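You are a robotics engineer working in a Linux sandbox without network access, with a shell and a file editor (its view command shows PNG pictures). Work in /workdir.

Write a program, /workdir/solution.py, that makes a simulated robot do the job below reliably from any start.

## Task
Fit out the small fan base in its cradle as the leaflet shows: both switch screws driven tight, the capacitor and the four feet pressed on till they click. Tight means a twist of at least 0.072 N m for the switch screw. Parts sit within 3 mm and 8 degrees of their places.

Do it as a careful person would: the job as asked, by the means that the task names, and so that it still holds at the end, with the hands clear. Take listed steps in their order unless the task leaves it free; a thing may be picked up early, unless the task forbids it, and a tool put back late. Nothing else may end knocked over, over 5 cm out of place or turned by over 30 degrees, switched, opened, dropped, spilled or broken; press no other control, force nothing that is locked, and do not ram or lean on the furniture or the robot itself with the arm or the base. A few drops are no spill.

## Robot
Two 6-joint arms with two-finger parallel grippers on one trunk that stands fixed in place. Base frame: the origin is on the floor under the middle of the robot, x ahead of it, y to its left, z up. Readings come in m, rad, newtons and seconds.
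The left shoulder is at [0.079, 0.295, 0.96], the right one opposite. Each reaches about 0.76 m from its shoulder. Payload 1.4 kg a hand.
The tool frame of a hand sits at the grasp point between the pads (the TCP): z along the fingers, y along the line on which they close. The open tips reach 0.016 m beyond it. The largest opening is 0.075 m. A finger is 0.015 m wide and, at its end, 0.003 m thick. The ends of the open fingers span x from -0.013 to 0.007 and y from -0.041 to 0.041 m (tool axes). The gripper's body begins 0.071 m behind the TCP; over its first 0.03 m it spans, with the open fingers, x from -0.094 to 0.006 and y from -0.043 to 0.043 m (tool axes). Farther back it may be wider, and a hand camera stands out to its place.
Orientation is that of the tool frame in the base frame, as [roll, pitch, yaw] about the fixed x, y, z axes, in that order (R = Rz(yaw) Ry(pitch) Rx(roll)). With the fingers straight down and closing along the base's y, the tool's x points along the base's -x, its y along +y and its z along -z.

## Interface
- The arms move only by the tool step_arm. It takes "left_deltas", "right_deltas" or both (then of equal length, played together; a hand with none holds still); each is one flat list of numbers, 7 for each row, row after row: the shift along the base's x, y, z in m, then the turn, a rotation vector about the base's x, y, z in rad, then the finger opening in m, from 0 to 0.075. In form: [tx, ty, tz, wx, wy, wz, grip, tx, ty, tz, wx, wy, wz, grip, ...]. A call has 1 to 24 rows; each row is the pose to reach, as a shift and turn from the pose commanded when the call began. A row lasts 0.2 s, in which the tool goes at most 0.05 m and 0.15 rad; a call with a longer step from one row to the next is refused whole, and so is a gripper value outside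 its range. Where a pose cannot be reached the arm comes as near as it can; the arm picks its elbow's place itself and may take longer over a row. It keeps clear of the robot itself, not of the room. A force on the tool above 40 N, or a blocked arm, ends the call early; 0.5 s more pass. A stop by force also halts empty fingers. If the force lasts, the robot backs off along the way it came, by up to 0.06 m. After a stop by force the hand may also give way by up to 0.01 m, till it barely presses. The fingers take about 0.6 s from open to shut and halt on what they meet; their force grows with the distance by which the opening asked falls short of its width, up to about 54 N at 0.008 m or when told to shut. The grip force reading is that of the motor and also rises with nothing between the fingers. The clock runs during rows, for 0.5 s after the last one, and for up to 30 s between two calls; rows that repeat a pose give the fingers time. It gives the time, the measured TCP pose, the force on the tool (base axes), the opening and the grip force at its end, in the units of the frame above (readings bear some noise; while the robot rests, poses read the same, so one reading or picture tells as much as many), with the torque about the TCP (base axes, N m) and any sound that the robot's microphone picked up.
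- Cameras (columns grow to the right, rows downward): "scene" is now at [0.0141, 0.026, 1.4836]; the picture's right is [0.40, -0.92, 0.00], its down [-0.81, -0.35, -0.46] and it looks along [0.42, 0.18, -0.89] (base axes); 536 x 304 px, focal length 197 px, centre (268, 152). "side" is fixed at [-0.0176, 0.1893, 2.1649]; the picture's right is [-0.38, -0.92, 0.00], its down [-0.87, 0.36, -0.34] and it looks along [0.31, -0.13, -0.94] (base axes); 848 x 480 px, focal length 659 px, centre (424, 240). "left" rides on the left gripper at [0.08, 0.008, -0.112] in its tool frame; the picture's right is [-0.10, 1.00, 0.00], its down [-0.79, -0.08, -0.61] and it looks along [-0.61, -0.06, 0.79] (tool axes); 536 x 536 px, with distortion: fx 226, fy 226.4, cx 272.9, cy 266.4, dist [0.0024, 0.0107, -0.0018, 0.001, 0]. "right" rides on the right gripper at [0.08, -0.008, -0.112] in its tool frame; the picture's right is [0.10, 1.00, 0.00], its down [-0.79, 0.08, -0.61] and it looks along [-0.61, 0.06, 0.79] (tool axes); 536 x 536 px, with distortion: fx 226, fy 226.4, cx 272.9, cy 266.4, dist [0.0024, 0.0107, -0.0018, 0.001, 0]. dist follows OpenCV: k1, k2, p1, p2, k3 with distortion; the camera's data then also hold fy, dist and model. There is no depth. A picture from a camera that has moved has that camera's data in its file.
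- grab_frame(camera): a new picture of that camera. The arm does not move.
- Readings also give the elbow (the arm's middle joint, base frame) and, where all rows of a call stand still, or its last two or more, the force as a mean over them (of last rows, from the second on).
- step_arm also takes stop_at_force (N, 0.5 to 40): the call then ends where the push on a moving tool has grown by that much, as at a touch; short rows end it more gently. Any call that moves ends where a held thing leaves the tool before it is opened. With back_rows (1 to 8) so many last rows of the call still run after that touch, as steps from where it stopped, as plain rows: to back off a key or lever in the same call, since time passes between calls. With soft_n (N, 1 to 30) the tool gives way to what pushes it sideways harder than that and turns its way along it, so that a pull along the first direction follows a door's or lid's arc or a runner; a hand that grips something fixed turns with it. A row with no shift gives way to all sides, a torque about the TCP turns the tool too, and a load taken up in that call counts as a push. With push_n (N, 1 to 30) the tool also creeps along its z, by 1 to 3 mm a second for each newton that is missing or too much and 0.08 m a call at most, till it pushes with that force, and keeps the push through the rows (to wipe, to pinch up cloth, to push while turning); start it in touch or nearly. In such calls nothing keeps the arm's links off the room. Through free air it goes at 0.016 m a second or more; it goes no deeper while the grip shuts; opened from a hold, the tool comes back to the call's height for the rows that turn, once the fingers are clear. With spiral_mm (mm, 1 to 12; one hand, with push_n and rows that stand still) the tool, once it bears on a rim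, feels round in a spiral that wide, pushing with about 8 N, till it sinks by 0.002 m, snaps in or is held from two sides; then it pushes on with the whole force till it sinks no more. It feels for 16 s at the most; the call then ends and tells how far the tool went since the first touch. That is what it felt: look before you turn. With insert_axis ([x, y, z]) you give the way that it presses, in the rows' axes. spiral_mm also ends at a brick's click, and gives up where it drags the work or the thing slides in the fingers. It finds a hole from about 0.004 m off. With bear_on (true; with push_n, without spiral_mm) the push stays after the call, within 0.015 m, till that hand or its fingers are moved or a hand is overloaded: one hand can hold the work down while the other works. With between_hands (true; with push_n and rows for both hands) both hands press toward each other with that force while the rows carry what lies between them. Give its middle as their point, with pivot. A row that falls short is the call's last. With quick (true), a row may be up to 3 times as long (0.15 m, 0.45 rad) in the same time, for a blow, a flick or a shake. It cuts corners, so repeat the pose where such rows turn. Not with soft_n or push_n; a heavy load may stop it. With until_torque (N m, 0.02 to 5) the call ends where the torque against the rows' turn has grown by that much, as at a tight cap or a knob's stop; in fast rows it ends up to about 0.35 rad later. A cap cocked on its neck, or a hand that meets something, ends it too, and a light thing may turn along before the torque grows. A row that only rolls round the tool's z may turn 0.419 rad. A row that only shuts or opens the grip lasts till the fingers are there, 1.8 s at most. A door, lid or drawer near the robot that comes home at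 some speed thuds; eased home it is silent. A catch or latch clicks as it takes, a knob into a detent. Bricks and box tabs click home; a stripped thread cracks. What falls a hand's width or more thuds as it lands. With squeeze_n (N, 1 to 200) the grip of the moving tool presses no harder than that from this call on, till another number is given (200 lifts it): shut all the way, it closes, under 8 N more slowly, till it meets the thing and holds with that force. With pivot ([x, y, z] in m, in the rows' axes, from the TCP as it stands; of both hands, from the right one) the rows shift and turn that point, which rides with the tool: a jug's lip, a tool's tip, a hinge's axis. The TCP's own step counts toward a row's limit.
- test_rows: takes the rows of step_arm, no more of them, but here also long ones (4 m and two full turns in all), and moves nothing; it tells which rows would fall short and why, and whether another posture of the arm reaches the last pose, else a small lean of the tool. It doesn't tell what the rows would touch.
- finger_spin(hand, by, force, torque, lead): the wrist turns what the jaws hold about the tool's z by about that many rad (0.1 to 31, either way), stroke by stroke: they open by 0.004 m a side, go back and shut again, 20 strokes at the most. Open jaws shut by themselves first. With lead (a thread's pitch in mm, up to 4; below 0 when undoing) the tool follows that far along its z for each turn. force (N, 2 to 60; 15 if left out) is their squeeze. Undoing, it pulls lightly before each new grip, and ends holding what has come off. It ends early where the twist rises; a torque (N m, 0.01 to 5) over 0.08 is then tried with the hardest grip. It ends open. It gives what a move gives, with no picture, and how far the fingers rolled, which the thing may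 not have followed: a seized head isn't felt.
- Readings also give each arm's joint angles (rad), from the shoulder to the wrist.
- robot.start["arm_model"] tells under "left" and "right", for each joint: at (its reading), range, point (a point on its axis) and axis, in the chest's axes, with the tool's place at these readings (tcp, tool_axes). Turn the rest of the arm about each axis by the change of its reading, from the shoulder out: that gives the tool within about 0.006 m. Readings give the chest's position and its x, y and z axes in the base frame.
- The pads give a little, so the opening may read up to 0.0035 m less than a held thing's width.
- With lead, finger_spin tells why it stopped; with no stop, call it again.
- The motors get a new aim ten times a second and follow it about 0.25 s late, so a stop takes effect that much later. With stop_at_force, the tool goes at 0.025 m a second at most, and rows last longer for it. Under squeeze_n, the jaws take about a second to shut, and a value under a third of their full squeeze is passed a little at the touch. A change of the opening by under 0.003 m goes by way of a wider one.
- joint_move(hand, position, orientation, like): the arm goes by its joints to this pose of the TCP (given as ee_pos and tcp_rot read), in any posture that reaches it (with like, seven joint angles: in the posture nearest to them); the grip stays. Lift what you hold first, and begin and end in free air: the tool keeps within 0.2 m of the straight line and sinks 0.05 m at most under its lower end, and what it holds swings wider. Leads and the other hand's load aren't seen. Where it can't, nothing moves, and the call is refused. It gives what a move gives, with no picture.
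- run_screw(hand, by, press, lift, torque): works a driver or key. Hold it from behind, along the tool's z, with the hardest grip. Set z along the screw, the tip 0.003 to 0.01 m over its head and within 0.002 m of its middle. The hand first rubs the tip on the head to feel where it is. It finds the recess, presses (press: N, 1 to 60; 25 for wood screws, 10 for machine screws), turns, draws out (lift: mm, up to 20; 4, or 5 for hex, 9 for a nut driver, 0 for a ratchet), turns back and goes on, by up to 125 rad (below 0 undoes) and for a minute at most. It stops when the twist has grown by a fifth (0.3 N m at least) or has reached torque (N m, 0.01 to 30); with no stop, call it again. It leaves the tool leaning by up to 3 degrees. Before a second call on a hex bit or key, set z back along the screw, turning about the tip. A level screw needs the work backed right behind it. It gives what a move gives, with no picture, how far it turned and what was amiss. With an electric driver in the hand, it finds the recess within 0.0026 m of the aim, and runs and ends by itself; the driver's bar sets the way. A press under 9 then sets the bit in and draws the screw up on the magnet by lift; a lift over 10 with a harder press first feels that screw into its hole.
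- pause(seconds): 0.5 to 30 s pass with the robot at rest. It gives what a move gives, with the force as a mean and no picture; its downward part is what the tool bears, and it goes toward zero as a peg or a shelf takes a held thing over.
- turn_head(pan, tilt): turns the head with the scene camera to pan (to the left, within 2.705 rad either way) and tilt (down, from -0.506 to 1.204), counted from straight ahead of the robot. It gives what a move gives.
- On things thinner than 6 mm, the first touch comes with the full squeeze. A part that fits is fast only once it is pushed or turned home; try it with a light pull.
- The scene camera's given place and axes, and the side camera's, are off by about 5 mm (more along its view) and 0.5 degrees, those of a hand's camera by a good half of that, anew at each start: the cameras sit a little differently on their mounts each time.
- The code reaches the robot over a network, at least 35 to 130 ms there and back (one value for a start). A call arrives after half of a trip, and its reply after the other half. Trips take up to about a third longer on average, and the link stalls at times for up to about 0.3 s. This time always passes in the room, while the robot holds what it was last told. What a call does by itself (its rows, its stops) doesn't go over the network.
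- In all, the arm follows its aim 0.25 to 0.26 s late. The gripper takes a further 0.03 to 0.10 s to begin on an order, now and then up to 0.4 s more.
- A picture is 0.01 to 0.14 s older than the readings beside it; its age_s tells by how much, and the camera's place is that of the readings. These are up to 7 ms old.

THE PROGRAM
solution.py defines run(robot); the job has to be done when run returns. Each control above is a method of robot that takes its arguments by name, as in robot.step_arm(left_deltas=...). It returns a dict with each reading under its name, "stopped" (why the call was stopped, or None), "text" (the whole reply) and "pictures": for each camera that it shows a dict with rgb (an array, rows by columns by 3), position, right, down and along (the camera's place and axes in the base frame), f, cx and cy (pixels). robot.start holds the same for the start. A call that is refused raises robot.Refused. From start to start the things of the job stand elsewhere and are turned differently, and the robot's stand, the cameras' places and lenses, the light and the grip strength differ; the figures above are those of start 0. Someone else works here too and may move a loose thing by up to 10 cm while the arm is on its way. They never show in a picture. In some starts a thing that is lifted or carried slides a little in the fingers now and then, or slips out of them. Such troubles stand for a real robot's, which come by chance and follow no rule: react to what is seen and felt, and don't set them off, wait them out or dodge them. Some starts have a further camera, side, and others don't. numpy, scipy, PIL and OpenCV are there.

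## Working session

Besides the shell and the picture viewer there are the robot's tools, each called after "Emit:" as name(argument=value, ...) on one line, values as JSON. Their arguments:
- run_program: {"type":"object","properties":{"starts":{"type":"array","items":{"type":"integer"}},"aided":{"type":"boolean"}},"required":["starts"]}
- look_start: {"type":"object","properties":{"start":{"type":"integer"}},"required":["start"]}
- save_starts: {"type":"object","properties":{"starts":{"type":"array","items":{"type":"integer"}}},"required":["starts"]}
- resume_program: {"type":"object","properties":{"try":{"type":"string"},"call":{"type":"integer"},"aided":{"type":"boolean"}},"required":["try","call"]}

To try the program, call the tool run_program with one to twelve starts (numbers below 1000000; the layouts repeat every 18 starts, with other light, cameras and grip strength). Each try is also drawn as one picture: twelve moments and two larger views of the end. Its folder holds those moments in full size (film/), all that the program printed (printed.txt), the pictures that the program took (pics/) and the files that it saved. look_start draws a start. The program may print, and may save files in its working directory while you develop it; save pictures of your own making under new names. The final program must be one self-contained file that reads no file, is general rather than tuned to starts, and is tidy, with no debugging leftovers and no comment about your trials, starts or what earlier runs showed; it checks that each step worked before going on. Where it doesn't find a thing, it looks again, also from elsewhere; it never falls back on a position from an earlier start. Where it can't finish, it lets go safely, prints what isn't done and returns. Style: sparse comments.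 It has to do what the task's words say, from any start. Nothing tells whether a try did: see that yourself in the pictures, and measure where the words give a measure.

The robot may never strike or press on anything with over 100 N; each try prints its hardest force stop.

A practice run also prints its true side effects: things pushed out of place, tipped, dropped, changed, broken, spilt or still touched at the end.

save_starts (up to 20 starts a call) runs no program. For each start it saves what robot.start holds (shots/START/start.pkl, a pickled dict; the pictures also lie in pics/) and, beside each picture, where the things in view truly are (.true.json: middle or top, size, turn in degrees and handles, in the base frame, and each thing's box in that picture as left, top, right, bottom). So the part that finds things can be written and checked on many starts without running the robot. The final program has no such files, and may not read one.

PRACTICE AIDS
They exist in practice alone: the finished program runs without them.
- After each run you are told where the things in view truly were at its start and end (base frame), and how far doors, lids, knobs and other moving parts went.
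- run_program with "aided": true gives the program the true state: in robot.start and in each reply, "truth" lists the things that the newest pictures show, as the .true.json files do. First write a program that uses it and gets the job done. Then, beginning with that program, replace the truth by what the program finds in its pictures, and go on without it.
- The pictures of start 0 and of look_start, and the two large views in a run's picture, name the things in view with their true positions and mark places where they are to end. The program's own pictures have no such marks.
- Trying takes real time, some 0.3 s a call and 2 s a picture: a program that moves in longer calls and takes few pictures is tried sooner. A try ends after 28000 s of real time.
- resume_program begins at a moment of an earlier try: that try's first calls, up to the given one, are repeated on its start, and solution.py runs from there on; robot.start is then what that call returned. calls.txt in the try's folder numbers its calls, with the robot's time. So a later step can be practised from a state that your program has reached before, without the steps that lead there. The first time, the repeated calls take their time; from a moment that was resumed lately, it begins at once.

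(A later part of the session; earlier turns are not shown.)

```bash
cd /workdir; cat src/world.py src/plan.py src/kinds.py src/devlog.py
```

```text
# ---------------------------------------------------------------- the bench

TRUNK = Shape().prism(rect(300, 400, 0, (-20, 0)), 0, 1600, edges='')
for _y in (-300, 300):
    TRUNK.prism(disc(130, (60, _y), 8), 800, 1010, edges='')
TRUNK.done()
LEAFLET = Shape().prism(rect(300, 520, 0, (310, 0)), 0, 260, rect(120, 520, 0, (400, 0)), edges='').done()


class Thing:
    """T: its pose while it lies somewhere. held: its pose in the tool frame while a hand has it."""

    def __init__(self, name, T, rest):
        self.name, self.kind, self.shape = name, KINDS[name], KINDS[name].shape
        self.T, self.held, self.rest, self.fitted = T, None, rest, False

    @property
    def at(self):
        return apply(self.T, self.kind.middle)


class Bench:
    """What is known to stand where, and the ways round it."""

    def __init__(self, robot):
        self.robot = robot
        self.arms = [Arm(robot, name) for name in HANDS]
        self.rig, self.things, self.ceiling, self.clutter = None, [], TABLE + 0.16, None
        self.rng = np.random.default_rng(0)

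    @property
    def base(self):
        return self.rig.base

    def other(self, arm):
        return self.arms[arm is self.arms[0]]

    def solids(self):
        fixed = [(shape, self.base) for shape in (BASE, CRADLE, LEAFLET)] if self.rig else []
        return fixed + [(t.shape, t.T) for t in self.things if t.T is not None]

    def room(self, arm, tools, balls=None, but=None, alone=False):
        """For each of the tool's poses the least distance of the hand from everything else."""
        tools, balls = np.reshape(tools, (-1, 4, 4)), arm.balls() if balls is None else balls
        if len(tools) > 120:
            return np.concatenate([self.room(arm, tools[k:k + 120], balls, but, alone) for k in range(0, len(tools), 120)])
        pts = (balls[:, :3] @ tools[:, :3, :3].transpose(0, 2, 1) + tools[:, None, :3, 3]).reshape(-1, 3)
        r = np.tile(balls[:, 3], len(tools))
        d = pts[:, 2] - self.ceiling
        solids = [(shape, T) for shape, T in self.solids() if but is None or T is not but.T] + [(TRUNK, np.eye(4))]
        if not alone:
            other = self.other(arm)
            solids += other.solids()
        low, high = pts.min(0), pts.max(0)
        for shape, T in solids:
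            middle, within = apply(T, shape.ball[:3]), shape.ball[3] + 0.04
            if np.linalg.norm(middle - middle.clip(low, high)) < within + 0.05:
                near = np.nonzero(np.einsum('ij,ij->i', pts - middle, pts - middle) < (within + r) ** 2)[0]
                if len(near):
                    d[near] = np.minimum(d[near], shape.depth(apply(inv(T), pts[near])))
        if self.clutter is not None:
            near = pts[:, 2] - r < TABLE + 0.09
            d[near] = np.minimum(d[near], self.clutter.distance(pts[near]))
        return (d - r).reshape(len(tools), -1).min(1)

    def free(self, arm, a, b, margin):
        n = int(abs(b - a).max() / 0.06) + 3
        s = np.linspace(0, 1, n)
        room = self.room(arm, [arm.tool(a + k * (b - a)) for k in s])
        way = np.linalg.norm((arm.tool(a) - arm.tool(b))[:3, 3]) + 0.1 * abs(b - a).max()
        slope = 0.3 * way * (abs(b - a)[[0, 4, 5]].max() > 0.02)
        return (room >= np.minimum(margin, np.minimum(room[0] + slope * s, room[-1] + slope * (1 - s)) - 0.002)).all()

    def raised(self, arm, q, rise):
        T = arm.tool(q)
        inward = unit(np.r_[arm.root[:2] - T[:2, 3], 0])
        for pull in (0, 0.15, 0.3, 0.6):
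            up, room = arm.solve(shifted(T, (EZ + inward * pull) * rise))
            if room > 0:
                return up
        return q

    def route(self, arm, goal, margin=0.025):
        rises = sorted(((a, b) for a in (0, 0.04, 0.08, 0.14) for b in (0, 0.04, 0.08, 0.14)), key=sum)
        for hub in (False, True):
            for a, b in rises:
                way = [self.raised(arm, arm.q, a)] * (a > 0) + [self.raised(arm, goal, b)] * (b > 0) + [goal]
                if hub:
                    middle = (arm.q + goal) / 2
                    way.insert(int(a > 0), np.r_[middle[0], 0.25, 1.3, 1.3, middle[4:]])
                if all(self.free(arm, p, q, margin) for p, q in zip([arm.q] + way, way)):
                    return way
        return None

    def travel(self, arm, goal, grip=None, may_clear=True):
        arm.grip = arm.grip if grip is None else grip
        for _ in range(3):
            way = self.route(arm, goal)
            if way is None and may_clear:
                self.park(self.other(arm))
                way = self.route(arm, goal)
            if way is None:
                raise Trouble('no free way for the %s arm' % arm.name)
            if arm.follow(way):
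                return
            arm.anchor()
        raise Trouble('the %s arm does not get where it is sent' % arm.name)

    def park(self, arm):
        self.travel(arm, np.array([0.95 * arm.side * arm.chain.A[0, 2], -0.1, 1.55, 1.2, math.pi / 2, 0]), may_clear=False)

    # looking

    def outlooks(self, arm, target, distance, spin=None, tilt=None, merit=None):
        """Postures from which the arm's camera sees the point, the best first."""
        n, u = 2500, self.rng.uniform
        heading = math.atan2(*(target - arm.root)[1::-1]) + u(-0.5, 0.5, n) * (spin is None)
        turn = u(-2.2, 2.2, n) if spin is None else spin + u(-0.3, 0.3, n)
        lean = u(-0.3, 1.0, n) if tilt is None else tilt + u(-0.15, 0.15, n)
        R = Rotation.from_euler('ZYZ', np.c_[heading, -lean, turn]).as_matrix() @ DOWN
        aside, far = u(-0.4, 0.4, n), distance / u(0.4, 1, n)
        ray = np.einsum('nij,nj->ni', R, np.c_[u(-0.42, -0.12, n), aside, np.ones(n)])
        ray /= np.linalg.norm(ray, axis=1)[:, None]
        eyes, tools = target - ray * far[:, None], np.tile(np.eye(4), (n, 1, 1))
        tools[:, :3, :3], tools[:, :3, 3] = R, eyes - R @ arm.lens[:3, 3]
        q, room = arm.reach(tools)
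        ok = np.nonzero((room > 0.05) & (ray[:, 2] < -0.3))[0]
        cost = far / distance / (-ray[:, 2] if merit is None else 1) + aside ** 2 + 0.08 * abs(q - arm.q).max(1)
        ok = ok[np.argsort(cost[ok])][:400]
        if len(ok):
            ok = ok[self.room(arm, tools[ok]) > 0.03][:100]
        if merit is not None:
            ok = sorted(ok, key=lambda k: -merit(eyes[k]) / (1 + aside[k] ** 2))
        return [arm.solve(tools[k])[0] for k in ok[:12]]

    def face(self, arm, target, distance, **how):
        for q in self.outlooks(arm, np.asarray(target), distance, **how):
            if self.route(arm, q) is not None:
                self.travel(arm, q)
                return True
        return False

    def look_at(self, arm, target, distance, **how):
        return self.look(arm) if self.face(arm, target, distance, **how) else None

    def dress(self, view):
        view.arm.aim_view(view)
        view.hiders += [(t.shape, t.T, 0.0008) for t in self.things if t.T is not None]
        other = self.other(view.arm)
        view.hiders.append((hand_shape(round(view.beside[1] / MM)), view.beside[0], 0.003))
        for arm, tool in ((view.arm, view.tool), (other, view.beside[0])):
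            if arm.load:
                view.hiders.append((arm.load.shape, tool @ arm.load.held, 0.002))

    def look(self, arm, learn=True):
        """Take a picture; view.base is where the base stands in it, if it shows."""
        view = arm.picture()
        view.beside = self.other(arm).tool(), self.other(arm).gap
        self.dress(view)
        view.base, view.share = None, 0.0
        if len(view.visible(BASE, self.base)) > 150:
            known = sum(s[0] is arm for s in self.rig.sightings) > 3
            fit = fit_edges(BASE, self.base, [view], [0.006] * 3 + [0.02] * 3, (5, 4, 3, 2, 1.5, 1.5)) if known else None
            if fit is None or fit.share < 0.6:
                guess = view.T @ inv(swing_to_match(BASE, self.base, view, 42, (-0.1, -0.05, 0, 0.05, 0.1))) @ self.base
                other = fit_edges(BASE, guess, [view], [0.02] * 3 + [0.1] * 3, (10, 8, 6, 5, 4, 3, 2, 2, 1.5, 1.5))
                fit = other if fit is None or other.share > fit.share + 0.1 else fit
            view.share = fit.share
            if fit.share > 0.5:
                seen = inv(view.T) @ fit.T
                if learn:
                    self.rig.add(view, fit)
                    self.dress(view)
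                view.base, view.info = view.T @ seen, fit.info
        return view

    def find_base(self):
        pan, tilt = self.robot.start['head pan, tilt']
        for turn in (0, 0.4, -0.4, 0.8, -0.8):
            self.robot.turn_head(pan=pan + turn, tilt=tilt)
            view = View(self.robot.grab_frame(camera='scene')['pictures']['scene'])
            hsv = cv2.cvtColor(view.rgb, cv2.COLOR_RGB2HSV)
            teal = (abs(hsv[..., 0] - 92.0) < 9) & (hsv[..., 1] > 90) & (hsv[..., 2] > 30)
            outlines = cv2.findContours(teal.astype(np.uint8), cv2.RETR_EXTERNAL, cv2.CHAIN_APPROX_NONE)[0]
            for outline in sorted(outlines, key=cv2.contourArea, reverse=True)[:3]:
                middle, size, angle = cv2.minAreaRect(view.on_level(outline[:, 0], TABLE + 0.075)[:, :2].astype(np.float32))
                if 0.13 < min(size) < 0.2 and 0.18 < max(size) < 0.25:
                    yaw = math.radians(angle + 90 * (size[0] > size[1]))
                    yaw += math.pi * (np.dot(middle, (math.cos(yaw), math.sin(yaw))) < 0)
                    self.rig = Rig(self.arms, flat(*middle, TABLE, yaw))
                    return
        raise Trouble('the fan base is not in sight')


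# ---------------------------------------------------------------- choosing grips

def grip_costs(bench, arm, thing, T, slack, only=None):
    """For each grip of the thing at the pose T the least cost of having the hand there, and the tool's pose for it."""
    G, width, _ = thing.kind.grips
    tools = T @ thing.kind.turns[:, None] @ G
    cost = np.full(tools.shape[:2], np.inf)
    ok = (abs(tools[..., 2, 1]) < 0.125) & (tools[..., 2, 2] < 0.05) & (True if only is None else only)
    room, elbow = np.zeros((2,) + ok.shape)
    q, room[ok] = arm.reach(tools[ok])
    elbow[ok] = q[:, 2]
    for w in np.unique(width):
        some = (room > 0.01) & (width == w)
        if some.any():
            hand = tools[some]
            clear = bench.room(arm, hand, hand_balls(round((w + slack) / MM), arm.side), but=thing, alone=True)
            eye = hand[:, :3, :3] @ unit(arm.lens[:3, 3])
            cost[some] = np.where(clear < 0.001, np.inf, (np.arccos(-hand[:, 2, 2].clip(-1, 1)) / 0.9) ** 2 + (1 - eye[:, 2]) + 30 * hand[:, 2, 1] ** 2
                                  + 1.5 * np.maximum(0, 1 - room[some] / 0.2) ** 2 + 7 * np.maximum(0, 1.05 - elbow[some]) ** 2 + 1.5 * np.maximum(0, 1 - clear / 0.004) ** 2)
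    best = cost.argmin(0)
    return cost.min(0), tools[best, np.arange(len(G))]


def seat_costs(bench, arm, thing, seat):
    """As grip_costs for the part in its seat; where the fingers have no room there, they may let go a little above it."""
    best = None
    for drop in np.linspace(0, seat.drop, 4 if seat.drop else 1):
        cost, tools = grip_costs(bench, arm, thing, shifted(bench.base @ seat.T, EZ * drop), 0.005)
        cost = cost + drop * 120
        if best is None:
            best = [cost, tools, np.zeros(len(cost))]
        else:
            better = cost < best[0]
            best[0][better], best[1][better], best[2][better] = cost[better], tools[better], drop
    return best


def spare_spots(bench, thing):
    """Free places on the bench within easy reach of the left arm, of the right arm and of both."""
    grid = apply(bench.base, [(x, y, 0.004) for x in np.arange(bench.front, 0.1, 0.01) for y in np.arange(-0.42, 0.3, 0.01)])
    ball = np.zeros((1, 4))
    saved, bench.ceiling = bench.ceiling, 0
    free = bench.room(None, [pose(None, p) for p in grid], ball, but=thing, alone=True) - thing.shape.ball[3]
    bench.ceiling = saved
    cramped = 3 * np.maximum(0, 0.03 - free) + 10 * (free < 0.008)
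    away = [np.linalg.norm(grid[:, :2] - arm.root[:2], axis=1) for arm in bench.arms]
    scores = [abs(away[0] - 0.38), abs(away[1] - 0.38), np.maximum(*away)]
    return [grid[k] for k in {(score + cramped).argmin() for score in scores} if free[k] > 0.008]


class Move:
    """One arm takes the thing by a grip and brings the tool to a pose; the thing lies in the rest, or is in its seat if that is None."""

    def __init__(self, cost, arm, G, width, take, put=None, rest=None, drop=0.0):
        self.cost, self.arm, self.G, self.width, self.take, self.put, self.rest, self.drop = cost, arm, G, width, take, put, rest, drop


def next_move(bench, thing, seat):
    """The first move of the cheapest way to the seat, which may lead over up to three spare places."""
    G, width, own = thing.kind.grips
    here = [grip_costs(bench, arm, thing, thing.T, 0.009) for arm in bench.arms]
    there = [seat_costs(bench, arm, thing, seat) for arm in bench.arms]
    start, goal = np.array([h[0] for h in here]) + own, np.array([t[0] for t in there])
    a, g = np.unravel_index((start + goal).argmin(), start.shape)
    best = Move((start + goal)[a, g], bench.arms[a], G[g], width[g], here[a][1][g], there[a][1][g], None, there[a][2][g])
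    if best.cost > 6 and np.isfinite(start).any():
        stops = []
        for spot in spare_spots(bench, thing):
            for index, rest in enumerate(thing.kind.rests[:None if thing.rest else 1]):
                period = 2 * math.pi / (len(thing.kind.turns) if abs(rest[2, 2]) > 0.99 else 1)
                for yaw in np.arange(0, period - 1e-6, math.pi / 6):
                    both = [grip_costs(bench, arm, thing, flat(spot[0], spot[1], TABLE, yaw) @ rest, 0.009) for arm in bench.arms]
                    stops.append((np.array([b[0] for b in both]), [b[1] for b in both], index))
        costs = np.array([s[0].ravel() for s in stops]).reshape(len(stops), start.size)
        fare = np.tile(own, 2) + 1.5
        onward = (costs + goal.ravel() + fare).min(1)
        links = np.array([(costs + row + fare).min(1) for row in costs]).reshape(len(stops), len(stops))
        for _ in range(2 if stops else 0):
            onward = np.minimum(onward, (links + onward).min(1))
        total = costs + start.ravel() + onward[:, None]
        if stops and total.min() < best.cost:
            k, a, g = np.unravel_index(total.argmin(), (len(stops),) + start.shape)
            best = Move(total.min(), bench.arms[a], G[g], width[g], here[a][1][g], stops[k][1][a][g], stops[k][2])
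    best.dbg = start.min(1), goal.min(1)
    return best if np.isfinite(best.cost) else None


class Seat:
    """A part's place in the base. depth: how far it goes down after it first meets something. drop: how high it may be let go."""

    def __init__(self, name, x, y, z, depth, drop=0.0, push=0.0):
        self.name, self.T, self.depth, self.drop, self.push = name, flat(x * MM, y * MM, z * MM), depth * MM, drop * MM, push


SEATS = ([Seat(colour + ' key', -34, y, FLOOR - 12.5, 12.5, 4) for colour, y in (('red', 33), ('white', 11), ('yellow', -11), ('blue', -33))]
         + [Seat('switch', -34, 0, BOSS, 8.6)] + [Seat('screw', -34, y, BOSS - 4.3, 7.3) for y in (61, -61)]
         + [Seat('capacitor', 18, -47, FLOOR, 9, push=25), Seat('terminal', 6, 8, FLOOR, 10, 3), Seat('weight', 18, 55, FLOOR, 13, 3),
            Seat('grommet', 73.65, 0, 62.4, 17.6, 10), Seat('plate', 0, 0, POST, 3.2)]
         + [Seat('foot', x, y, RIM - 11.5, 11.5, push=25) for x, y in POSTS])


# ---------------------------------------------------------------- how the parts look, lie and can be held

BENCH, MAT, GREY, RED, YELLOW, BLUE, GREEN, WOOD, TEAL = range(9)
# log(red / green) and log(blue / green) of each colour, less those of the bench top
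HUES = np.array([[0, 0], [-0.3, 0.09], [-0.085, 0.17], [0.6, 0.2], [0.08, -0.6], [-0.4, 0.65], [-0.45, -0.22], [0.18, -0.1], [-0.8, 0.32]])


class Kind:
    """holds: (middle, closing axis, width, half the size of the faces held, cost). turns: how many turns about z leave it the same."""

    def __init__(self, shape, colour, shade, turns, holds=(), depths=(), tips=()):
        self.shape, self.colour, self.shade, self.holds, self.depths = shape, colour, shade, holds, depths
        self.turns = np.array([flat(0, 0, 0, 2 * math.pi * k / turns) for k in range(turns)])
        self.round, self.mass, self.ease = turns > 4, 0.0, 1.4
        self.middle = (shape.hull.max(0) + shape.hull.min(0)) / 2
        self.rests = [self.resting(rot(np.radians(tip))) for tip in ((0, 0, 0), *tips)]
        self.blob, self.give = shape.hull[ConvexHull(shape.hull).vertices], np.array([1.0, 0.015])

    def off_shade(self, shade):
        return max(0, abs(shade - self.shade) - 0.22) if self.colour == GREY else 0

    def resting(self, R):
        at = R @ self.middle
        return pose(R, (-at[0], -at[1], -(self.shape.hull @ R[2]).min()))

    def grips(self):
        """The tool's poses in the part's frame, with the width held and a cost."""
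        found, grid = [], np.array([(u, v) for u in np.linspace(-1, 1, 9) for v in np.linspace(-1, 1, 9)])
        for point, axis, width, size, cost in self.holds:
            balls, hand = hand_balls(round(width + 2), 0), hand_shape(round(width + 2))
            up = EZ if axis[2] == 0 else EY
            along = np.cross(axis, up)
            face = grid * size @ np.array([along, up])
            for angle in np.radians(np.arange(0, 360, 6)):
                z = rot(axis * angle) @ -up
                R = np.c_[np.cross(axis, z), axis, z]
                for aside, depth in ((a, d) for a in (-3, 0.7, 4) for d in self.depths):
                    at = np.array([aside - max(depth, 0) / 3, 0, 16 - depth])
                    inside = pad_overlap((face @ R + at)[:, ::2])
                    G = pose(R, (np.array(point) - R @ at) * MM)
                    if inside.max() > 1.9 and (self.shape.depth(apply(G, balls[:, :3])) - balls[:, 3]).min() > 0.0005 \
                            and hand.depth(apply(inv(G), self.shape.skin)).min() > 0:
                        offset = np.average(face @ along, weights=inside.clip(0))
                        found.append((G, width * MM, cost + 2.5 * max(0, 1 - inside.max() / 5.5) ** 2 + (offset / 6) ** 2))
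        return [np.array(column) for column in zip(*found)]


def flat_holds(point, width, size):
    return [(point, EZ * k, width, size, 1) for k in (-1, 1)]


SIDES = [(90, 0, 0), (0, 90, 0), (180, 0, 0)]
KEY = key_shape()
KEY_HOLDS = [((0, 0, 20.2), EY, 11.7, (6.8, 5.7), 0), ((0, 0, 20.2), EX, 13.7, (5.8, 5.7), 0),
             ((0, 0, 7), EY, 16.2, (10, 5.5), 1), ((0, 0, 7), EX, 20.2, (8, 5.5), 1)]
KEY_TIPS = [(83, 0, 0), (105, 0, 0), (0, 83, 0), (0, 109, 0), (180, 0, 0)]
KINDS = {name + ' key': Kind(KEY, colour, 0, 2, KEY_HOLDS, (-3, -1, 1, 3), KEY_TIPS)
         for name, colour in (('red', RED), ('white', GREY), ('yellow', YELLOW), ('blue', BLUE))}
KINDS.update({
    'switch': Kind(switch_shape(), GREY, -0.7, 2, [((0, y, 8), EX, 27.3, (9, 7.6), abs(y) / 40) for y in (0, -18, 18, -35, 35)]
                   + flat_holds((8, 0, 7.8), 15.6, (5, 15)), (-2, 1, 4), [(0, 90, 0), (0, 155, 0)]),
    'screw': Kind(SCREW, GREY, -0.15, 24, [((0, 0, 13.2), EY, 9, (0, 1.1), 0)], (1, 2, 3.5, 5), [(0, 80, 0), (0, 180, 0)]),
    'capacitor': Kind(capacitor_shape(), GREY, 0.1, 2, [((0, 0, 14.5), EX, 24, (15, 0), 0), ((0, 0, 16), EY, 42, (7, 8), 0)],
                      (-2, 1, 4, 6), [(0, 102, 0)]),
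    'terminal': Kind(terminal_shape(), GREEN, 0, 2, [((0, 0, 7), EY, 32, (5.7, 6.8), 0), ((0, 0, 7), EX, 15.9, (13.8, 6.8), 0)]
                     + flat_holds((0, 0, 7.4), 14.8, (5, 13)), (-3, 0, 3), SIDES),
    'weight': Kind(weight_shape(), GREY, -0.6, 2, [((0, 0, 9), EY, 44, (12.8, 9), 0), ((0, 0, 9), EX, 34, (17.8, 9), 0)]
                   + flat_holds((0, 0, 9), 18, (17, 22)), (-5, -2, 2), SIDES[:2]),
    'grommet': Kind(grommet_shape(), GREY, -1.1, 2, [((0, 0, 7.3), EX, 13.3, (11, 7.3), 0), ((0, 0, 7.3), EY, 22, (6.6, 7.3), 0)]
                    + flat_holds((0, 0, 7.3), 14.6, (6.6, 11)), (-4, -2, 0, 3), SIDES),
    'plate': Kind(plate_shape(), GREY, -0.7, 2, [((0, 0, 7.8), EX, 12, (20, 4.6), 0), ((0, 0, 7.8), EY, 40, (6, 4.6), 0.3)], (-2, -0.5, 1, 2.5)),
    'foot': Kind(FOOT, GREY, -0.2, 24, [((0, 0, 16.2), EY, 20, (0, 4.7), 0)], (-2, -0.5, 1, 2.5, 6), [(0, 58.7, 0), (0, 90, 0), (0, 180, 0)]),
    'driver': Kind(DRIVER, YELLOW, 0, 24, [((0, 0, z), EY, 23, (0, 12), 0) for z in (115, 95)], (12,), [(0, 96, 0)]),
    'parts block': Kind(PARTS_BLOCK, WOOD, 0, 2),
    'tool block': Kind(TOOL_BLOCK, WOOD, 0, 4),
})
KINDS['driver'].blob, KINDS['driver'].give = DRIVER.hull[DRIVER.hull[:, 2] > 0.054], np.array([1.0, 0.04])
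KINDS['driver'].rests[0][2, 3] = 0.0055
KINDS['plate'].rests[0][2, 3], KINDS['plate'].give = 0.010, np.array([4.0, 0.08])
NUMBER = {'screw': 2, 'foot': 4}
KINDS['screw'].ease, KINDS['foot'].ease, KINDS['plate'].ease = 0.9, 1.1, 1.1


import pickle, time, traceback, os, base64, zlib
np.set_printoptions(precision=1, suppress=True, linewidth=200)
SPY = None
class Spy:
    def __init__(s, robot):
        global SPY
        SPY = s
        s._r = robot; s.start = robot.start; s.Refused = robot.Refused; s.calls = []; s.n = 0; s.t = 0; s.truth = None; s.log = open('log.txt', 'w'); s.pics = 0
    def __getattr__(s, k):
        f = getattr(s._r, k)
        def g(**kw):
            s.n += 1
            o = f(**kw); s.t = o.get('t', s.t)
            if o.get('truth') is not None: s.truth = o['truth']
            s.pics += k == 'grab_frame'
            if o.get('stopped') or extra(o.get('text', '')) and k != 'grab_frame': say('  !!', k, extra(o['text'])[:300])
            s.calls.append((k, kw, {a: ({c: {x: y for x, y in p.items() if x != 'rgb'} for c, p in b.items()} if a == 'pictures' else b) for a, b in o.items()}))
            return o
        return g
def extra(text):
    return ' | '.join(l for l in text.split('\n') if l and not l.startswith(('left', 'right', 'chest', 'head', 't:', 'stops so far')))
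def draw(v, shape, T, size=300):
    uv = v.project(apply(T, shape.hull)); lo, hi = uv.min(0), uv.max(0); c = (lo + hi) / 2; r = min(max(hi - lo) / 2 * 1.25 + 14, 270); k = size / (2 * r)
    M = np.array([[k, 0, k * (0.5 - c[0] + r) - 0.5], [0, k, k * (0.5 - c[1] + r) - 0.5]])
    im = cv2.warpAffine(v.rgb, M, (size, size), flags=cv2.INTER_CUBIC).astype(np.float32)
    im = (255 * np.clip(im / max(np.percentile(im, 99.5), 1), 0, 1) ** 0.8).astype(np.uint8)[..., ::-1].copy()
    idx = v.visible(shape, T)
    if len(idx):
        for p in v.project(apply(T, shape.P[idx])) @ M[:, :2].T + M[:, 2]:
            cv2.circle(im, (int(p[0] * 16), int(p[1] * 16)), 12, (255, 0, 255), -1, cv2.LINE_AA, 4)
    return im[::-1, ::-1].copy()
def say(*words, pic=None):
    line = '%d %.0fs ' % (SPY.n, SPY.t) + ' '.join(np.array2string(w, precision=2 if abs(w).max() <= 1 else 1) if isinstance(w, np.ndarray) and w.size else str(w) for w in words)
    print(line, file=SPY.log, flush=True)
    for i, p in enumerate([] if pic is None else pic if isinstance(pic, list) else [pic]):
        im = draw(*p); cv2.putText(im, '%d %s' % (SPY.n, words[0]), (3, 14), 0, 0.5, (0, 0, 255), 1)
        cv2.imwrite('dbg_%04d_%d.jpg' % (SPY.n, i), im)
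def freeze(bench):
    arms = [{k: v for k, v in a.__dict__.items() if k not in ('robot', 'chain', 'load')} | {'chain': a.chain.__dict__, 'load': bench.things.index(a.load) if a.load else None} for a in bench.arms]
    things = [{k: v for k, v in t.__dict__.items() if k not in ('kind', 'shape')} for t in bench.things]
    rest = {k: v for k, v in bench.__dict__.items() if k not in ('robot', 'arms', 'things', 'rig', 'clutter')}
    sight = [(bench.arms.index(s[0]),) + s[1:] for s in bench.rig.sightings]
    return dict(arms=arms, things=things, rest=rest, sight=sight, base=bench.rig.base, clutter=(bench.clutter.back, np.packbits(bench.clutter.field < 0)), n=SPY.n if SPY else 0)
def thaw(robot, d):
    W = Bench.__new__(Bench); W.__dict__.update(d['rest']); W.robot = robot; W.things = []; W.arms = []
    for t in d['things']:
        th = Thing(t['name'], None, 0); th.__dict__.update(t); W.things.append(th)
    for a in d['arms']:
        A = Arm.__new__(Arm); A.__dict__.update(a); A.dbg = []; A.robot = robot; A.chain = Chain.__new__(Chain); A.chain.__dict__.update(a['chain'])
        A.load = None if a['load'] is None else W.things[a['load']]; W.arms.append(A)
    W.rig = Rig(W.arms, d['base']); W.rig.sightings = [(W.arms[s[0]],) + s[1:] for s in d['sight']]
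    W.clutter = Clutter.__new__(Clutter); W.clutter.back = d['clutter'][0]
    solid = np.unpackbits(d['clutter'][1])[:np.prod(Clutter.CELLS)].reshape(Clutter.CELLS) > 0
    W.clutter.field = ndimage.distance_transform_edt(~solid).astype(np.float32) * Clutter.STEP - 0.002
    return W
def checkpoint(bench, tag):
    pickle.dump(freeze(bench), open('state_%s.pkl' % tag, 'wb')); say('CHECKPOINT', tag)
def resumed(robot):
    d = pickle.loads(zlib.decompress(base64.b64decode(STATE))); robot.n = d['n']
    return thaw(robot, d)
def finish(robot):
    import resource
    print('calls', robot.n, 'pics', robot.pics, 't', robot.t, 'cpu', round(time.process_time()), 'MB', resource.getrusage(0).ru_maxrss // 1024)
    pickle.dump(dict(calls=robot.calls, start=robot.start), open('log.pkl', 'wb'))
def trouble():
    say('EXC', traceback.format_exc()[-700:] if not isinstance(sys.exc_info()[1], Trouble) else sys.exc_info()[1])
def tru(name, near=None):
    L = [t for t in SPY.truth or [] if name in t['name'] and 'centre' in t and (name != 'screw' or 'driver' not in t['name'])]
    if near is not None: L = sorted(L, key=lambda t: np.linalg.norm(t['centre'] - near))[:1]
    return [(t['centre'], t['yaw'], t['tilt']) for t in L]
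import sys
START = int(os.getcwd().split('start')[-1]) if 'start' in os.getcwd() else 0
```

```bash
cd /workdir; for s in 2 20 38 14; do echo "=== $s"; cut -c1-200 runs/017_start$s/log.txt | sed 's/  */ /g'; done
```

```text
=== 2
38 71s search [('yellow key', 0, 8.4), ('capacitor', 0, 8.3), ('foot', 0, 7.7), ('screw', 0, 6.8), ('screw', 0, 6.7), ('tool block', 0, 6.2), ('grommet', 0, 1.9), ('driver', 0, 0.8), ('plate', 0, 0.0)
39 76s search [('yellow key', 0, 8.4), ('capacitor', 0, 8.3), ('foot', 0, 7.7), ('screw', 0, 6.8), ('screw', 0, 6.7), ('tool block', 0, 6.2), ('grommet', 0, 1.9), ('driver', 0, 0.8), ('plate', 0, 0.0)
42 82s search [('yellow key', 0, 8.4), ('screw', 0, 6.8), ('screw', 0, 6.7), ('driver', 0, 5.0), ('grommet', 0, 1.9), ('plate', 0, 0.0)] missing []
44 88s search [('screw', 0, 6.8), ('screw', 0, 6.7), ('driver', 0, 5.0), ('grommet', 0, 2.8)] missing ['plate']
46 90s search [('screw', 0, 6.8), ('screw', 0, 6.7), ('driver', 0, 5.0), ('grommet', 0, 2.8)] missing ['plate']
48 92s search [('screw', 0, 6.8), ('screw', 0, 6.7), ('driver', 0, 5.0), ('grommet', 0, 2.8)] missing ['plate']
50 96s search [('screw', 0, 6.8), ('screw', 0, 6.7), ('driver', 0, 5.0), ('grommet', 0, 2.8)] missing ['plate']
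52 99s search [('screw', 0, 8.3), ('screw', 0, 7.7), ('driver', 0, 5.0), ('grommet', 0, 2.8)] missing ['plate']
54 102s search [('screw', 0, 8.3), ('screw', 0, 8.2), ('driver', 0, 5.0), ('grommet', 0, 2.8)] missing ['plate']
56 106s search [('screw', 0, 8.5), ('driver', 0, 5.0), ('grommet', 0, 2.8)] missing ['plate']
58 108s search [('screw', 0, 8.6), ('driver', 0, 6.4), ('grommet', 0, 2.8)] missing ['plate']
60 111s search [('driver', 0, 9.0), ('grommet', 0, 2.8)] missing ['plate']
60 111s CHECKPOINT survey
60 111s [] 18 [445.9 426.4] [True, True]
60 111s move switch left cost 0.3 tilt [11.8 12. ] None 0.0
63 118s confirm switch share 0.89 presence 0.99 [-1.5 3. 1.1]
68 125s take switch left q2 1.56 off 1.0 n 2 [-0.7 0.9 -0.7 -1.4 -7.8 -1.7] gap 26.9 of 27.3 52.1
75 142s gauge [0.87 0.76] base [0.98 0.87] part [ 0.5 -1.7 -0.1 12. -14.7 -5.6] base [-0.5 -1.5 1.8 -0.3 2.2 -2.6] sd [0.12 0.1 0.25]
78 146s aim 0.9 n 3 q2 1.48 [ 0.7 -0.1 10.2 -6.7 -4. 2.2]
80 146s gauge [0.98 0.75] base [0.98 0.84] part [ 0. -0. 0.2 0.7 -7.3 0.3] base [ 0.5 2.8 -1. 5.1 -0.6 2.7] sd [0.12 0.1 0.26]
81 148s aim 1.0 n 1 q2 1.48 [ 1.1 -1.1 11.4 -11.3 -9.2 -2.1]
83 148s gauge [0.93 0.83] base [0.98 0.87] part [0. 0. 0. 0.9 1.8 0.6] base [-1. -1.6 -0.1 0.4 0.5 -5. ] sd [0.11 0.1 0.26]
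88 155s aim 0.9 n 5 q2 1.48 [ 1.5 -1. 11.8 -7.4 -11.4 1. ]
89 156s dip [-0.2 1.3 2.8 5.4 3.9 1.5]
90 157s seat [ 1. 0.4 0.9 0.8 -3.5 1.7]
94 162s left it [([0.418, 0.403, 0.804], -45.0, 0)]
94 162s CHECKPOINT 4
94 162s move screw left cost 0.9 tilt [5.9 6. ] None 0.0
99 179s confirm screw share 0.73 presence 0.97 [-0.87 0.07 -0.18]
105 187s take screw left q2 1.54 off 0.7 n 3 [ 0.2 -0.1 -0.2 -11.2 -30.7 3. ] gap 7.8 of 9.0 52.0
114 212s gauge [0.8 0.78] base [1. 0.75] part [-1.1 -0. 0.6 -1.5 0.8 -0. ] base [ 1.8 -1.1 1.6 3.3 -2.2 -2.6] sd [0.57 0.38 0.77]
117 216s aim 0.5 n 3 q2 1.99 [ 0. -1.1 9.5 -5.6 10.2 -7.2]
119 216s gauge [0.73 1. ] base [1. 0.76] part [-0.9 0.2 0.7 3.4 34.5 0. ] base [ 0. 1.2 -0.8 0.9 -0.3 3.2] sd [0.67 0.37 0.82]
122 220s aim 0.8 n 3 q2 1.99 [ -0.3 -1. 8.9 -8.9 9.4 -16.6]
124 220s gauge [0.83 0.71] base [1. 0.76] part [ -0.7 -0.1 2.7 -3.8 -39.4 0. ] base [-0.2 -0.9 0.2 -2.9 -0.3 -0.8] sd [0.6 0.3 1.1]
131 229s aim 0.8 n 7 q2 2.00 [ -0.1 -1.8 10.3 -12.5 3.6 3. ]
132 230s dip [ 0.4 -1.4 9.5 -8.2 3.5 3.7]
133 231s dip [ 0.4 -1.4 9.5 -6.1 3.5 3.6]
134 232s dip [ 0.3 -1.4 9.6 -4.6 4.8 3.6]
137 233s gauge [0.65 0.67] base [1. 0.79] part [ 0.3 0.3 -1.2 2.5 2.9 0. ] base [-1.3 -0.5 -1. 1.2 2.4 -2.8] sd [0.66 0.31 0.87]
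142 240s aim 0.8 n 5 q2 1.99 [-0.2 -1.3 10.6 -5.1 2.9 -2. ]
144 240s gauge [0.72 1. ] base [1. 0.77] part [-2. 0.2 1.5 2.9 80.7 -0. ] base [ 1.1 1.2 -0.1 -1.6 -0.1 4.6] sd [0.9 0.3 1.5]
152 250s aim 0.6 n 8 q2 1.99 [ -0.2 -1.2 10.1 -13.5 10.4 -3.7]
154 250s gauge [0.61 1. ] base [0.99 0.74] part [-0.3 0. 1. 0.5 -4.8 -0. ] base [-1. -0.8 -0.4 0.9 1.2 -2.8] sd [1. 0.4 1.6]
164 262s aim 1.1 n 10 q2 1.99 [ -0.3 -2.2 11.6 -20.1 10.6 0.7]
165 263s dip [ -0.3 -2.5 11.6 -19. 10.8 -0. ]
166 265s dip [ -0.3 -2.7 11.6 -17.4 10.7 -0. ]
167 266s dip [ 0.4 -2.7 11.8 -14.2 10.6 1.6]
170 267s gauge [0.72 1. ] base [0.99 0.77] part [ 2.6 -0.1 -3.1 -1.3 -47.1 -0. ] base [ 0.33 -0.08 0.79 0.65 -0.75 0.37] sd [0.78 0.36 0.69]
173 271s aim 0.9 n 3 q2 1.99 [ 0.1 -1.2 9.1 -3.7 1.7 14.9]
175 271s gauge [0.93 1. ] base [1. 0.75] part [-1. 0.1 -1. 3.4 99.2 -0.1] base [ 0.4 -0.2 0.3 1.8 -1.4 -2. ] sd [1. 0.3 1.4]
182 280s aim 0.6 n 7 q2 1.96 [ -0.2 -0.9 9.4 -10.4 11.5 -0.8]
184 280s gauge [0.58 1. ] base [0.99 0.75] part [-0.3 1. -0.8 16. 42. 0. ] base [-0. 1.2 -0.1 -1.7 0.1 4.4] sd [0.9 0.3 1.3]
188 285s aim 0.5 n 4 q2 1.95 [ -0.1 -1.1 9.6 -3. 9.9 -17.8]
189 286s dip [ 0.4 0.9 5.4 9.6 6.4 -18.5]
190 288s dip [ 0.5 0.8 5.4 10.4 7.8 -18.7]
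191 289s dip [ 0.7 0.8 5.4 10.4 7.8 -17. ]
194 290s gauge [0.49 1. ] base [0.99 0.76] part [ 1.1 -0.6 1.6 -12.2 5.3 -0. ] base [-0.9 -1.1 -0.5 1. 0.8 -3.6] sd [0.76 0.4 0.77]
199 296s aim 0.9 n 5 q2 1.92 [ -0.2 -0.9 10. 4.9 -5.3 -16. ]
201 296s gauge [0.64 1. ] base [0.98 0.77] part [-0.8 -0.2 -0.7 -3. 58.5 0. ] base [ 1.4 1. 0.5 -1.5 -0.4 3.5] sd [1. 0.3 1.2]
203 299s aim 0.6 n 2 q2 1.91 [ -0.2 -1.2 9.8 -9.8 10. -28.7]
205 299s gauge [0.67 0.86] base [0.97 0.78] part [ 0.6 0.6 0.7 10.8 -56.8 -0. ] base [-1. -0.8 -0.3 -0.5 -0.2 -2.7] sd [0.77 0.36 0.84]
213 309s aim 1.0 n 8 q2 1.93 [-0.5 -0.8 9.4 11.1 0.4 -3.2]
214 310s dip [-0.5 0.4 7. 19.3 0.3 -2.5]
215 312s dip [-0.2 1.5 3.2 27.8 -1.9 -2.6]
216 313s seat [ 1.4 -0.5 1.1 5.9 -2.5 -0.6]
217 316s shaken [ 1.9 -0. 0.6 2.6 -2.6 -0.2]
221 320s left it [([0.375, 0.447, 0.797], -176.0, 0)]
221 320s CHECKPOINT 5
221 320s move screw left cost 0.6 tilt [12. 12.] None 0.0
227 343s confirm screw share 0.64 presence 0.88 [ 0.4 -3.3 -0. ]
234 352s take screw left q2 1.83 off 0.8 n 4 [ 0.9 -0.1 0.3 -5.9 -9.8 -4.4] gap 7.8 of 9.0 51.3
242 370s gauge [0.46 0.74] base [0.99 0.72] part [-1.7 -0.1 -0.3 -0.9 69.1 -0. ] base [ 0.3 0.2 2.3 1.1 -0.6 -3.3] sd [0.42 0.38 0.6 ]
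252 383s aim 1.5 n 10 q2 1.21 [ 0.7 0.6 10.3 -17.5 15.4 45.8]
254 383s gauge [0.76 1. ] base [0.99 0.71] part [ -0.4 0.9 0.4 7.6 -90.3 0. ] base [-1. 1.3 -1.8 4.4 -0.2 0.8] sd [0.46 0.43 0.61]
258 388s aim 0.9 n 4 q2 1.21 [ 0.3 0.5 9.6 11.3 -15.4 -22.9]
260 388s gauge [0.84 0.57] base [1. 0.75] part [ 1.1 0.2 -2.1 0.8 -35. 0. ] base [ 0.2 -0.6 0.2 -4.1 1.5 1.7] sd [0.6 0.4 1.8]
270 401s aim 1.8 n 10 q2 1.21 [ 1.3 0.2 9.8 19.9 -21.7 -67.9]
271 402s dip [ -1. -1.3 3.6 8. -10.1 -67.3]
272 403s seat [ -0.3 -1.5 3.8 0.9 5.5 -19.8]
273 406s shaken [ -0.4 -1.6 3.1 -4.4 5.5 -14.5]
277 411s left it [([0.505, 0.364, 0.782], 150.0, 78)]
277 411s CHECKPOINT 6
=== 20
38 73s search [('capacitor', 0, 7.8), ('weight', 0, 7.7), ('red key', 0, 7.4), ('tool block', 0, 7.3), ('screw', 0, 6.5), ('foot', 0, 5.0), ('screw', 0, 4.6), ('yellow key', 0, 2.7), ('grommet', 0, 1.
38 73s search [('capacitor', 0, 7.8), ('weight', 0, 7.7), ('red key', 0, 7.4), ('tool block', 0, 7.3), ('screw', 0, 6.5), ('foot', 0, 5.0), ('screw', 0, 4.6), ('yellow key', 0, 2.7), ('grommet', 0, 1.
41 85s search [('screw', 0, 7.5), ('red key', 0, 7.4), ('tool block', 0, 7.3), ('screw', 0, 6.2), ('foot', 0, 6.1), ('yellow key', 0, 2.7), ('grommet', 0, 1.8), ('driver', 0, 0.8), ('plate', 0, 0.2)] 
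44 89s search [('screw', 0, 7.5), ('red key', 0, 7.4), ('tool block', 0, 7.3), ('screw', 0, 6.2), ('foot', 0, 6.1), ('grommet', 0, 4.7), ('yellow key', 0, 3.2), ('driver', 0, 0.8), ('plate', 0, 0.2)] 
47 101s search [('screw', 0, 7.5), ('red key', 0, 7.4), ('tool block', 0, 7.3), ('screw', 0, 6.2), ('foot', 0, 6.1), ('grommet', 0, 4.7), ('yellow key', 0, 3.2), ('driver', 0, 0.8), ('plate', 0, 0.2)]
49 105s search [('screw', 0, 7.5), ('red key', 0, 7.4), ('tool block', 0, 7.3), ('screw', 0, 6.2), ('foot', 0, 6.1), ('grommet', 0, 4.7), ('driver', 0, 3.4), ('yellow key', 0, 3.2), ('plate', 0, 0.2)]
51 110s search [('screw', 0, 7.5), ('red key', 0, 7.4), ('tool block', 0, 7.3), ('screw', 0, 6.2), ('foot', 0, 6.1), ('grommet', 0, 4.7), ('driver', 0, 3.4), ('yellow key', 0, 3.2)] missing ['white ke
53 112s search [('screw', 0, 7.5), ('red key', 0, 7.4), ('tool block', 0, 7.3), ('screw', 0, 6.2), ('foot', 0, 6.1), ('grommet', 0, 4.7), ('driver', 0, 3.4), ('yellow key', 0, 3.2)] missing ['white ke
55 115s search [('screw', 0, 7.5), ('red key', 0, 7.4), ('tool block', 0, 7.3), ('screw', 0, 6.2), ('foot', 0, 6.1), ('grommet', 0, 4.7), ('driver', 0, 3.4), ('yellow key', 0, 3.2)] missing ['white ke
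57 120s search [('screw', 0, 7.5), ('red key', 0, 7.4), ('tool block', 0, 7.3), ('screw', 0, 6.2), ('foot', 0, 6.1), ('grommet', 0, 4.7), ('driver', 0, 3.4), ('yellow key', 0, 3.2)] missing ['white ke
59 123s search [('screw', 0, 7.5), ('red key', 0, 7.4), ('tool block', 0, 7.3), ('screw', 0, 6.2), ('foot', 0, 6.1), ('grommet', 0, 4.7), ('driver', 0, 3.4), ('yellow key', 0, 3.2)] missing ['white ke
61 126s search [('screw', 0, 7.5), ('red key', 0, 7.4), ('tool block', 0, 7.3), ('screw', 0, 6.2), ('foot', 0, 6.1), ('grommet', 0, 4.7), ('driver', 0, 3.4), ('yellow key', 0, 3.2)] missing ['white ke
63 129s search [('screw', 0, 7.5), ('red key', 0, 7.4), ('tool block', 0, 7.3), ('screw', 0, 6.2), ('foot', 0, 6.1), ('driver', 0, 5.0), ('grommet', 0, 4.7), ('yellow key', 0, 3.2), ('foot', 2, 0.3)] 
65 131s search [('screw', 0, 7.5), ('red key', 0, 7.4), ('tool block', 0, 7.3), ('screw', 0, 6.2), ('foot', 0, 6.1), ('driver', 0, 5.0), ('grommet', 0, 4.7), ('yellow key', 0, 3.2), ('foot', 2, 0.3)] 
68 138s search [('screw', 0, 7.5), ('red key', 0, 7.4), ('tool block', 0, 7.3), ('screw', 0, 6.2), ('foot', 0, 6.1), ('driver', 0, 5.0), ('grommet', 0, 4.7), ('yellow key', 0, 3.2), ('foot', 2, 0.3)] 
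70 144s search [('screw', 0, 7.5), ('red key', 0, 7.4), ('tool block', 0, 7.3), ('screw', 0, 6.2), ('foot', 0, 6.1), ('driver', 0, 5.0), ('grommet', 0, 4.7), ('yellow key', 0, 3.2), ('foot', 2, 0.3)] 
70 144s CHECKPOINT survey
70 144s [('foot', 2)] 16 [445.1 426.5] [True, True]
70 144s move red key left cost 0.3 tilt [11.6 12. ] None 0.0
72 150s confirm red key share 0.66 presence 0.96 [-0.9 -1.1 0.1]
75 153s take red key left q2 1.83 off 0.5 n 1 [ 0.3 -0.5 -0.3 5.7 1.3 -2.9] gap 12.9 of 13.7 52.6
82 170s gauge [0.58 0.65] base [0.95 0.95] part [ 0.5 -0.6 1.7 -117.3 4.6 -2.4] base [ 1. -0.9 2.8 0.1 -0.3 -2.3] sd [0.38 0.3 0.44]
91 181s aim 0.9 n 9 q2 1.55 [ 1.4 -1. 15.8 -22.4 -17.4 -1.9]
93 181s gauge [0.56 0.72] base [0.91 0.94] part [ 0.3 -0.1 0.2 -30.3 -4. -0.9] base [-1.3 2.5 -1.5 3.4 1.9 2. ] sd [0.43 0.79 0.57]
94 183s aim 0.7 n 1 q2 1.53 [ 1. -0.6 14.9 -14.1 -14.8 -8.7]
96 183s gauge [0.46 0.68] base [0.93 0.93] part [ 0.7 1.9 -0.9 -0.6 -9.5 5.5] base [ 0.5 1. 0.3 -0.4 -0.3 3. ] sd [0.46 0.6 0.7 ]
102 191s aim 0.9 n 6 q2 1.52 [ 1. -0.6 15. -11.4 -23.3 -6.8]
103 192s dip [ -0.7 1.6 10.1 1.7 -12.4 -7.9]
104 193s dip [ -0.6 1.7 10. 3.8 -13.9 -8.5]
105 194s dip [ -0.4 1.9 9.9 4.9 -14.3 -10.3]
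106 196s seat [ 0.2 0.7 2.3 9.5 -3.1 -7.7]
107 199s shaken [-0.6 1.1 -0.9 1.7 5.5 -3.2]
111 203s left it [([0.395, 0.426, 0.78], 135.0, 0)]
111 203s CHECKPOINT 0
111 203s move capacitor left cost 0.3 tilt [6.1 6. ] None 0.0
116 220s confirm capacitor share 0.86 presence 0.23 [0.4 1. 2. ]
116 220s search [] missing ['capacitor']
118 222s search [] missing ['capacitor']
120 224s search [] missing ['capacitor']
122 227s search [] missing ['capacitor']
124 228s search [] missing ['capacitor']
126 230s search [] missing ['capacitor']
128 233s search [] missing ['capacitor']
130 236s search [] missing ['capacitor']
132 240s search [] missing ['capacitor']
134 242s search [] missing ['capacitor']
136 245s search [] missing ['capacitor']
138 248s search [] missing ['capacitor']
141 255s search [] missing ['capacitor']
144 262s search [] missing ['capacitor']
144 262s EXC the capacitor is not to be found
144 262s move terminal left cost 1.5 tilt [23.8 24. ] None 0.0
147 269s confirm terminal share 0.81 presence 0.92 [0.42 0.59 0.08]
151 274s take terminal left q2 1.03 off 0.3 n 2 [ 0.2 -0.2 -0.2 0.6 3. -4.1] gap 31.1 of 32.0 52.3
158 290s gauge [0.88 0.89] base [0.82 0.83] part [-1.1 0.2 0.8 8.7 3.5 -3.1] base [ 1.9 -1.3 2.3 -1.1 -5.8 -1.5] sd [0.58 0.28 0.33]
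162 295s aim 0.9 n 4 q2 1.91 [ 0.4 -0.3 11.3 8.5 2.1 2.2]
164 295s gauge [0.9 0.88] base [0.82 0.85] part [-0.2 0. 0.1 3.5 3.6 -0.1] base [-1.5 -0. -2.3 0.3 3.3 -1.3] sd [0.66 0.26 0.38]
165 296s aim 0.7 n 1 q2 1.92 [ 1.2 -0.7 13. 8.6 2.7 0.5]
167 296s gauge [0.88 0.86] base [0.8 0.85] part [-0. -0. -0. 2.5 4. 1.3] base [ 0.5 0.2 0.1 1.4 -0.7 -0.7] sd [0.66 0.27 0.38]
171 302s aim 1.0 n 4 q2 1.92 [ 1.1 -0.4 13. 9.9 5.5 4.6]
172 303s dip [-1.2 -0.1 6.8 16.9 18. 3. ]
173 304s seat [-0.1 -0.1 1. 4. -1.7 4.5]
177 309s left it [([0.441, 0.437, 0.786], 135.0, 0)]
177 309s CHECKPOINT 8
177 309s EXC no grip for the weight
177 309s EXC no grip for the grommet
=== 38
40 71s search [('screw', 0, 8.3), ('tool block', 0, 6.6), ('screw', 0, 6.4), ('yellow key', 0, 6.0), ('white key', 0, 4.3), ('grommet', 0, 3.1), ('driver', 0, 0.7), ('plate', 0, 0.3)] missing []
41 76s search [('screw', 0, 8.3), ('tool block', 0, 6.6), ('screw', 0, 6.4), ('yellow key', 0, 6.0), ('white key', 0, 4.3), ('grommet', 0, 3.1), ('driver', 0, 0.7), ('plate', 0, 0.3)] missing []
42 77s search [('screw', 0, 8.3), ('tool block', 0, 6.6), ('screw', 0, 6.4), ('yellow key', 0, 6.0), ('white key', 0, 4.3), ('grommet', 0, 3.1), ('driver', 0, 0.7), ('plate', 0, 0.3)] missing []
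44 82s search [('screw', 0, 7.0), ('yellow key', 0, 6.0), ('white key', 0, 4.3), ('driver', 0, 3.2), ('grommet', 0, 3.1), ('plate', 0, 0.3)] missing []
46 87s search [('screw', 0, 7.0), ('driver', 0, 3.2), ('grommet', 0, 3.1)] missing ['plate']
48 88s search [('screw', 0, 7.0), ('grommet', 0, 4.2), ('driver', 0, 3.2)] missing ['plate']
50 91s search [('screw', 0, 7.0), ('grommet', 0, 4.2), ('driver', 0, 3.2)] missing ['plate']
52 94s search [('screw', 0, 7.0), ('grommet', 0, 4.2), ('driver', 0, 3.2)] missing ['plate']
54 97s search [('screw', 0, 9.0), ('grommet', 0, 4.2), ('driver', 0, 3.2)] missing ['plate']
56 101s search [('grommet', 0, 4.2), ('driver', 0, 3.2)] missing ['plate']
58 104s search [('grommet', 0, 4.2), ('driver', 0, 3.2)] missing ['plate']
60 106s search [('grommet', 0, 4.2), ('driver', 0, 4.2)] missing ['plate']
62 109s search [('driver', 0, 6.1), ('grommet', 0, 4.2)] missing ['plate']
62 109s CHECKPOINT survey
62 109s [] 18 [445.9 425.3] [True, True]
62 109s EXC Traceback (most recent call last):
 File "solution.py", line 1840, in run
 try: fit_part(W,SEATS[i]);checkpoint(W,str(i))
 ~~~~~~~~^^^^^^^^^^^^
 File "solution.py", line 1643, in fit_part
 thing = min(loose, key=lambda t: np.linalg.norm(t.at - apply(bench.base, seat.T[:3, 3])))
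ValueError: min() iterable argument is empty

=== 14
50 91s search [('red key', 0, 8.9), ('terminal', 0, 8.7), ('screw', 0, 8.6), ('capacitor', 0, 8.4), ('tool block', 0, 8.3), ('yellow key', 0, 6.8), ('foot', 0, 6.8), ('plate', 0, 5.7), ('screw', 0, 5.
50 91s search [('red key', 0, 8.9), ('terminal', 0, 8.7), ('screw', 0, 8.6), ('capacitor', 0, 8.4), ('tool block', 0, 8.3), ('yellow key', 0, 6.8), ('foot', 0, 6.8), ('plate', 0, 5.7), ('screw', 0, 5.
50 91s CHECKPOINT survey
50 91s [] 19 [453.1 143.2] [True, True]
50 91s move switch left cost 0.3 tilt [12. 12.] None 0.0
54 106s confirm switch share 0.97 presence 0.98 [-4.6 -3.6 -0.7]
64 119s take switch left q2 1.41 off 0.7 n 7 [ 0.8 -0.4 0.5 8.2 -4.4 -3.9] gap 26.9 of 27.3 60.1
68 124s gauge [0.96] base [0.96] part [ 0.1 1.3 0.7 17.7 -5.7 -2.6] base [-1.5 -2.1 -0.4 -0.6 0.6 1.1] sd [0.14 0.13 0.51]
70 127s aim 0.5 n 2 q2 1.48 [ 0.7 -0.5 10.8 -2. -9.8 -1.8]
71 127s gauge [0.92] base [0.95] part [-0. -0. -0.3 -1.3 -9.6 0.3] base [ 1. 0.2 0.7 1.8 -1.8 -4.8] sd [0.14 0.13 0.47]
76 133s aim 0.8 n 5 q2 1.47 [ 0.6 -0.6 11.1 -11. -11.7 -0.4]
77 133s gauge [0.96] base [0.95] part [ 0. -0.1 -0.2 -2.6 -13.1 1.1] base [-0.3 -0.8 -0.4 -0.4 -1. -1.6] sd [0.13 0.13 0.45]
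79 136s aim 0.9 n 2 q2 1.44 [ 1. -0.2 11.5 -9.3 -2.4 2.2]
80 137s dip [-1.1 1.6 0.3 4.1 15.4 0.9]
81 138s seat [-0.7 1.5 -0.6 0.8 17.1 1.8]
85 142s left it [([0.43, 0.14, 0.804], -90.0, 0)]
85 142s CHECKPOINT 4
85 142s move screw left cost 0.6 tilt [11.7 12. ] None 0.0
88 148s confirm screw share 0.57 presence 0.90 [-3.8 -2.5 0.2]
97 158s take screw left q2 1.71 off 0.5 n 6 [ -0.2 -0.1 -0.3 9.3 -10.6 -3.4] gap 7.7 of 9.0 60.4
105 175s gauge [0.79 0.86] base [1. 0.88] part [ 0.4 0.7 1.8 7.6 -18.8 0. ] base [ 0.5 -0.6 -0.7 5.3 -0.4 -5.5] sd [0.65 0.33 0.71]
109 180s aim 0.8 n 4 q2 1.90 [ 0.2 -1. 9.4 0.5 10.4 -21.2]
111 180s gauge [0.65 0.67] base [1. 0.89] part [ 0.1 0.3 0.1 0.5 -8.3 0. ] base [-1. -1.4 -1.1 -0.1 2.1 -1.1] sd [0.67 0.48 0.82]
116 186s aim 0.6 n 5 q2 1.90 [ -0.1 -0.9 9.8 0.2 -8.2 -22.9]
118 186s gauge [0.64 0.67] base [1. 0.89] part [ 0.4 -0.2 0. -1.4 -6. -0. ] base [ 0.6 1.3 0.6 -2.2 1.5 2.5] sd [1. 0.5 0.9]
123 192s aim 0.8 n 5 q2 1.90 [ -0.4 -1.4 10.6 -3. -1.4 -16.2]
124 193s dip [ 0.2 -0.5 7.4 3.6 0.2 -13.2]
125 195s dip [ 0.5 -0.6 7.3 3.5 0.3 -13. ]
126 196s dip [ 0.1 -0.6 7.5 3.6 2.1 -12.8]
129 197s gauge [0.75 0.75] base [1. 0.88] part [-0.1 -0.2 0.3 -1.3 -2.6 -0. ] base [ 0.2 0.2 0.6 0. 1.2 -0.4] sd [0.8 0.48 0.76]
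134 203s aim 0.6 n 5 q2 1.93 [ -0.2 -1.5 10.8 -14.6 -5.3 7.5]
136 203s gauge [0.45 0.62] base [1. 0.65] part [-0.7 0. 0.9 -0.7 9.6 0. ] base [ 0.49 -0.18 0.82 0.84 -0.62 0.05] sd [1. 0.5 0.9]
137 204s aim 0.7 n 1 q2 1.93 [ 0. -1.6 10.4 -12.9 -0.4 18. ]
138 206s dip [ 0.7 0.9 4.8 1.7 -0.7 18.7]
139 207s dip [ 0.5 0.6 3.1 3.2 1.1 19.5]
140 208s seat [ 0.5 1.3 0.4 7.4 1.3 10.4]
144 212s left it [([0.431, 0.201, 0.797], 70.0, 0)]
144 212s CHECKPOINT 5
144 212s move screw left cost 0.6 tilt [12.1 12. ] None 0.0
148 223s confirm screw share 0.54 presence 0.35 [-0. -1.8 0. ]
148 223s search [] missing ['screw']
150 225s search [('screw', 0, 7.4)] missing []
150 225s move screw left cost 0.6 tilt [12. 12.] None 0.0
151 228s EXC no free way for the left arm
```

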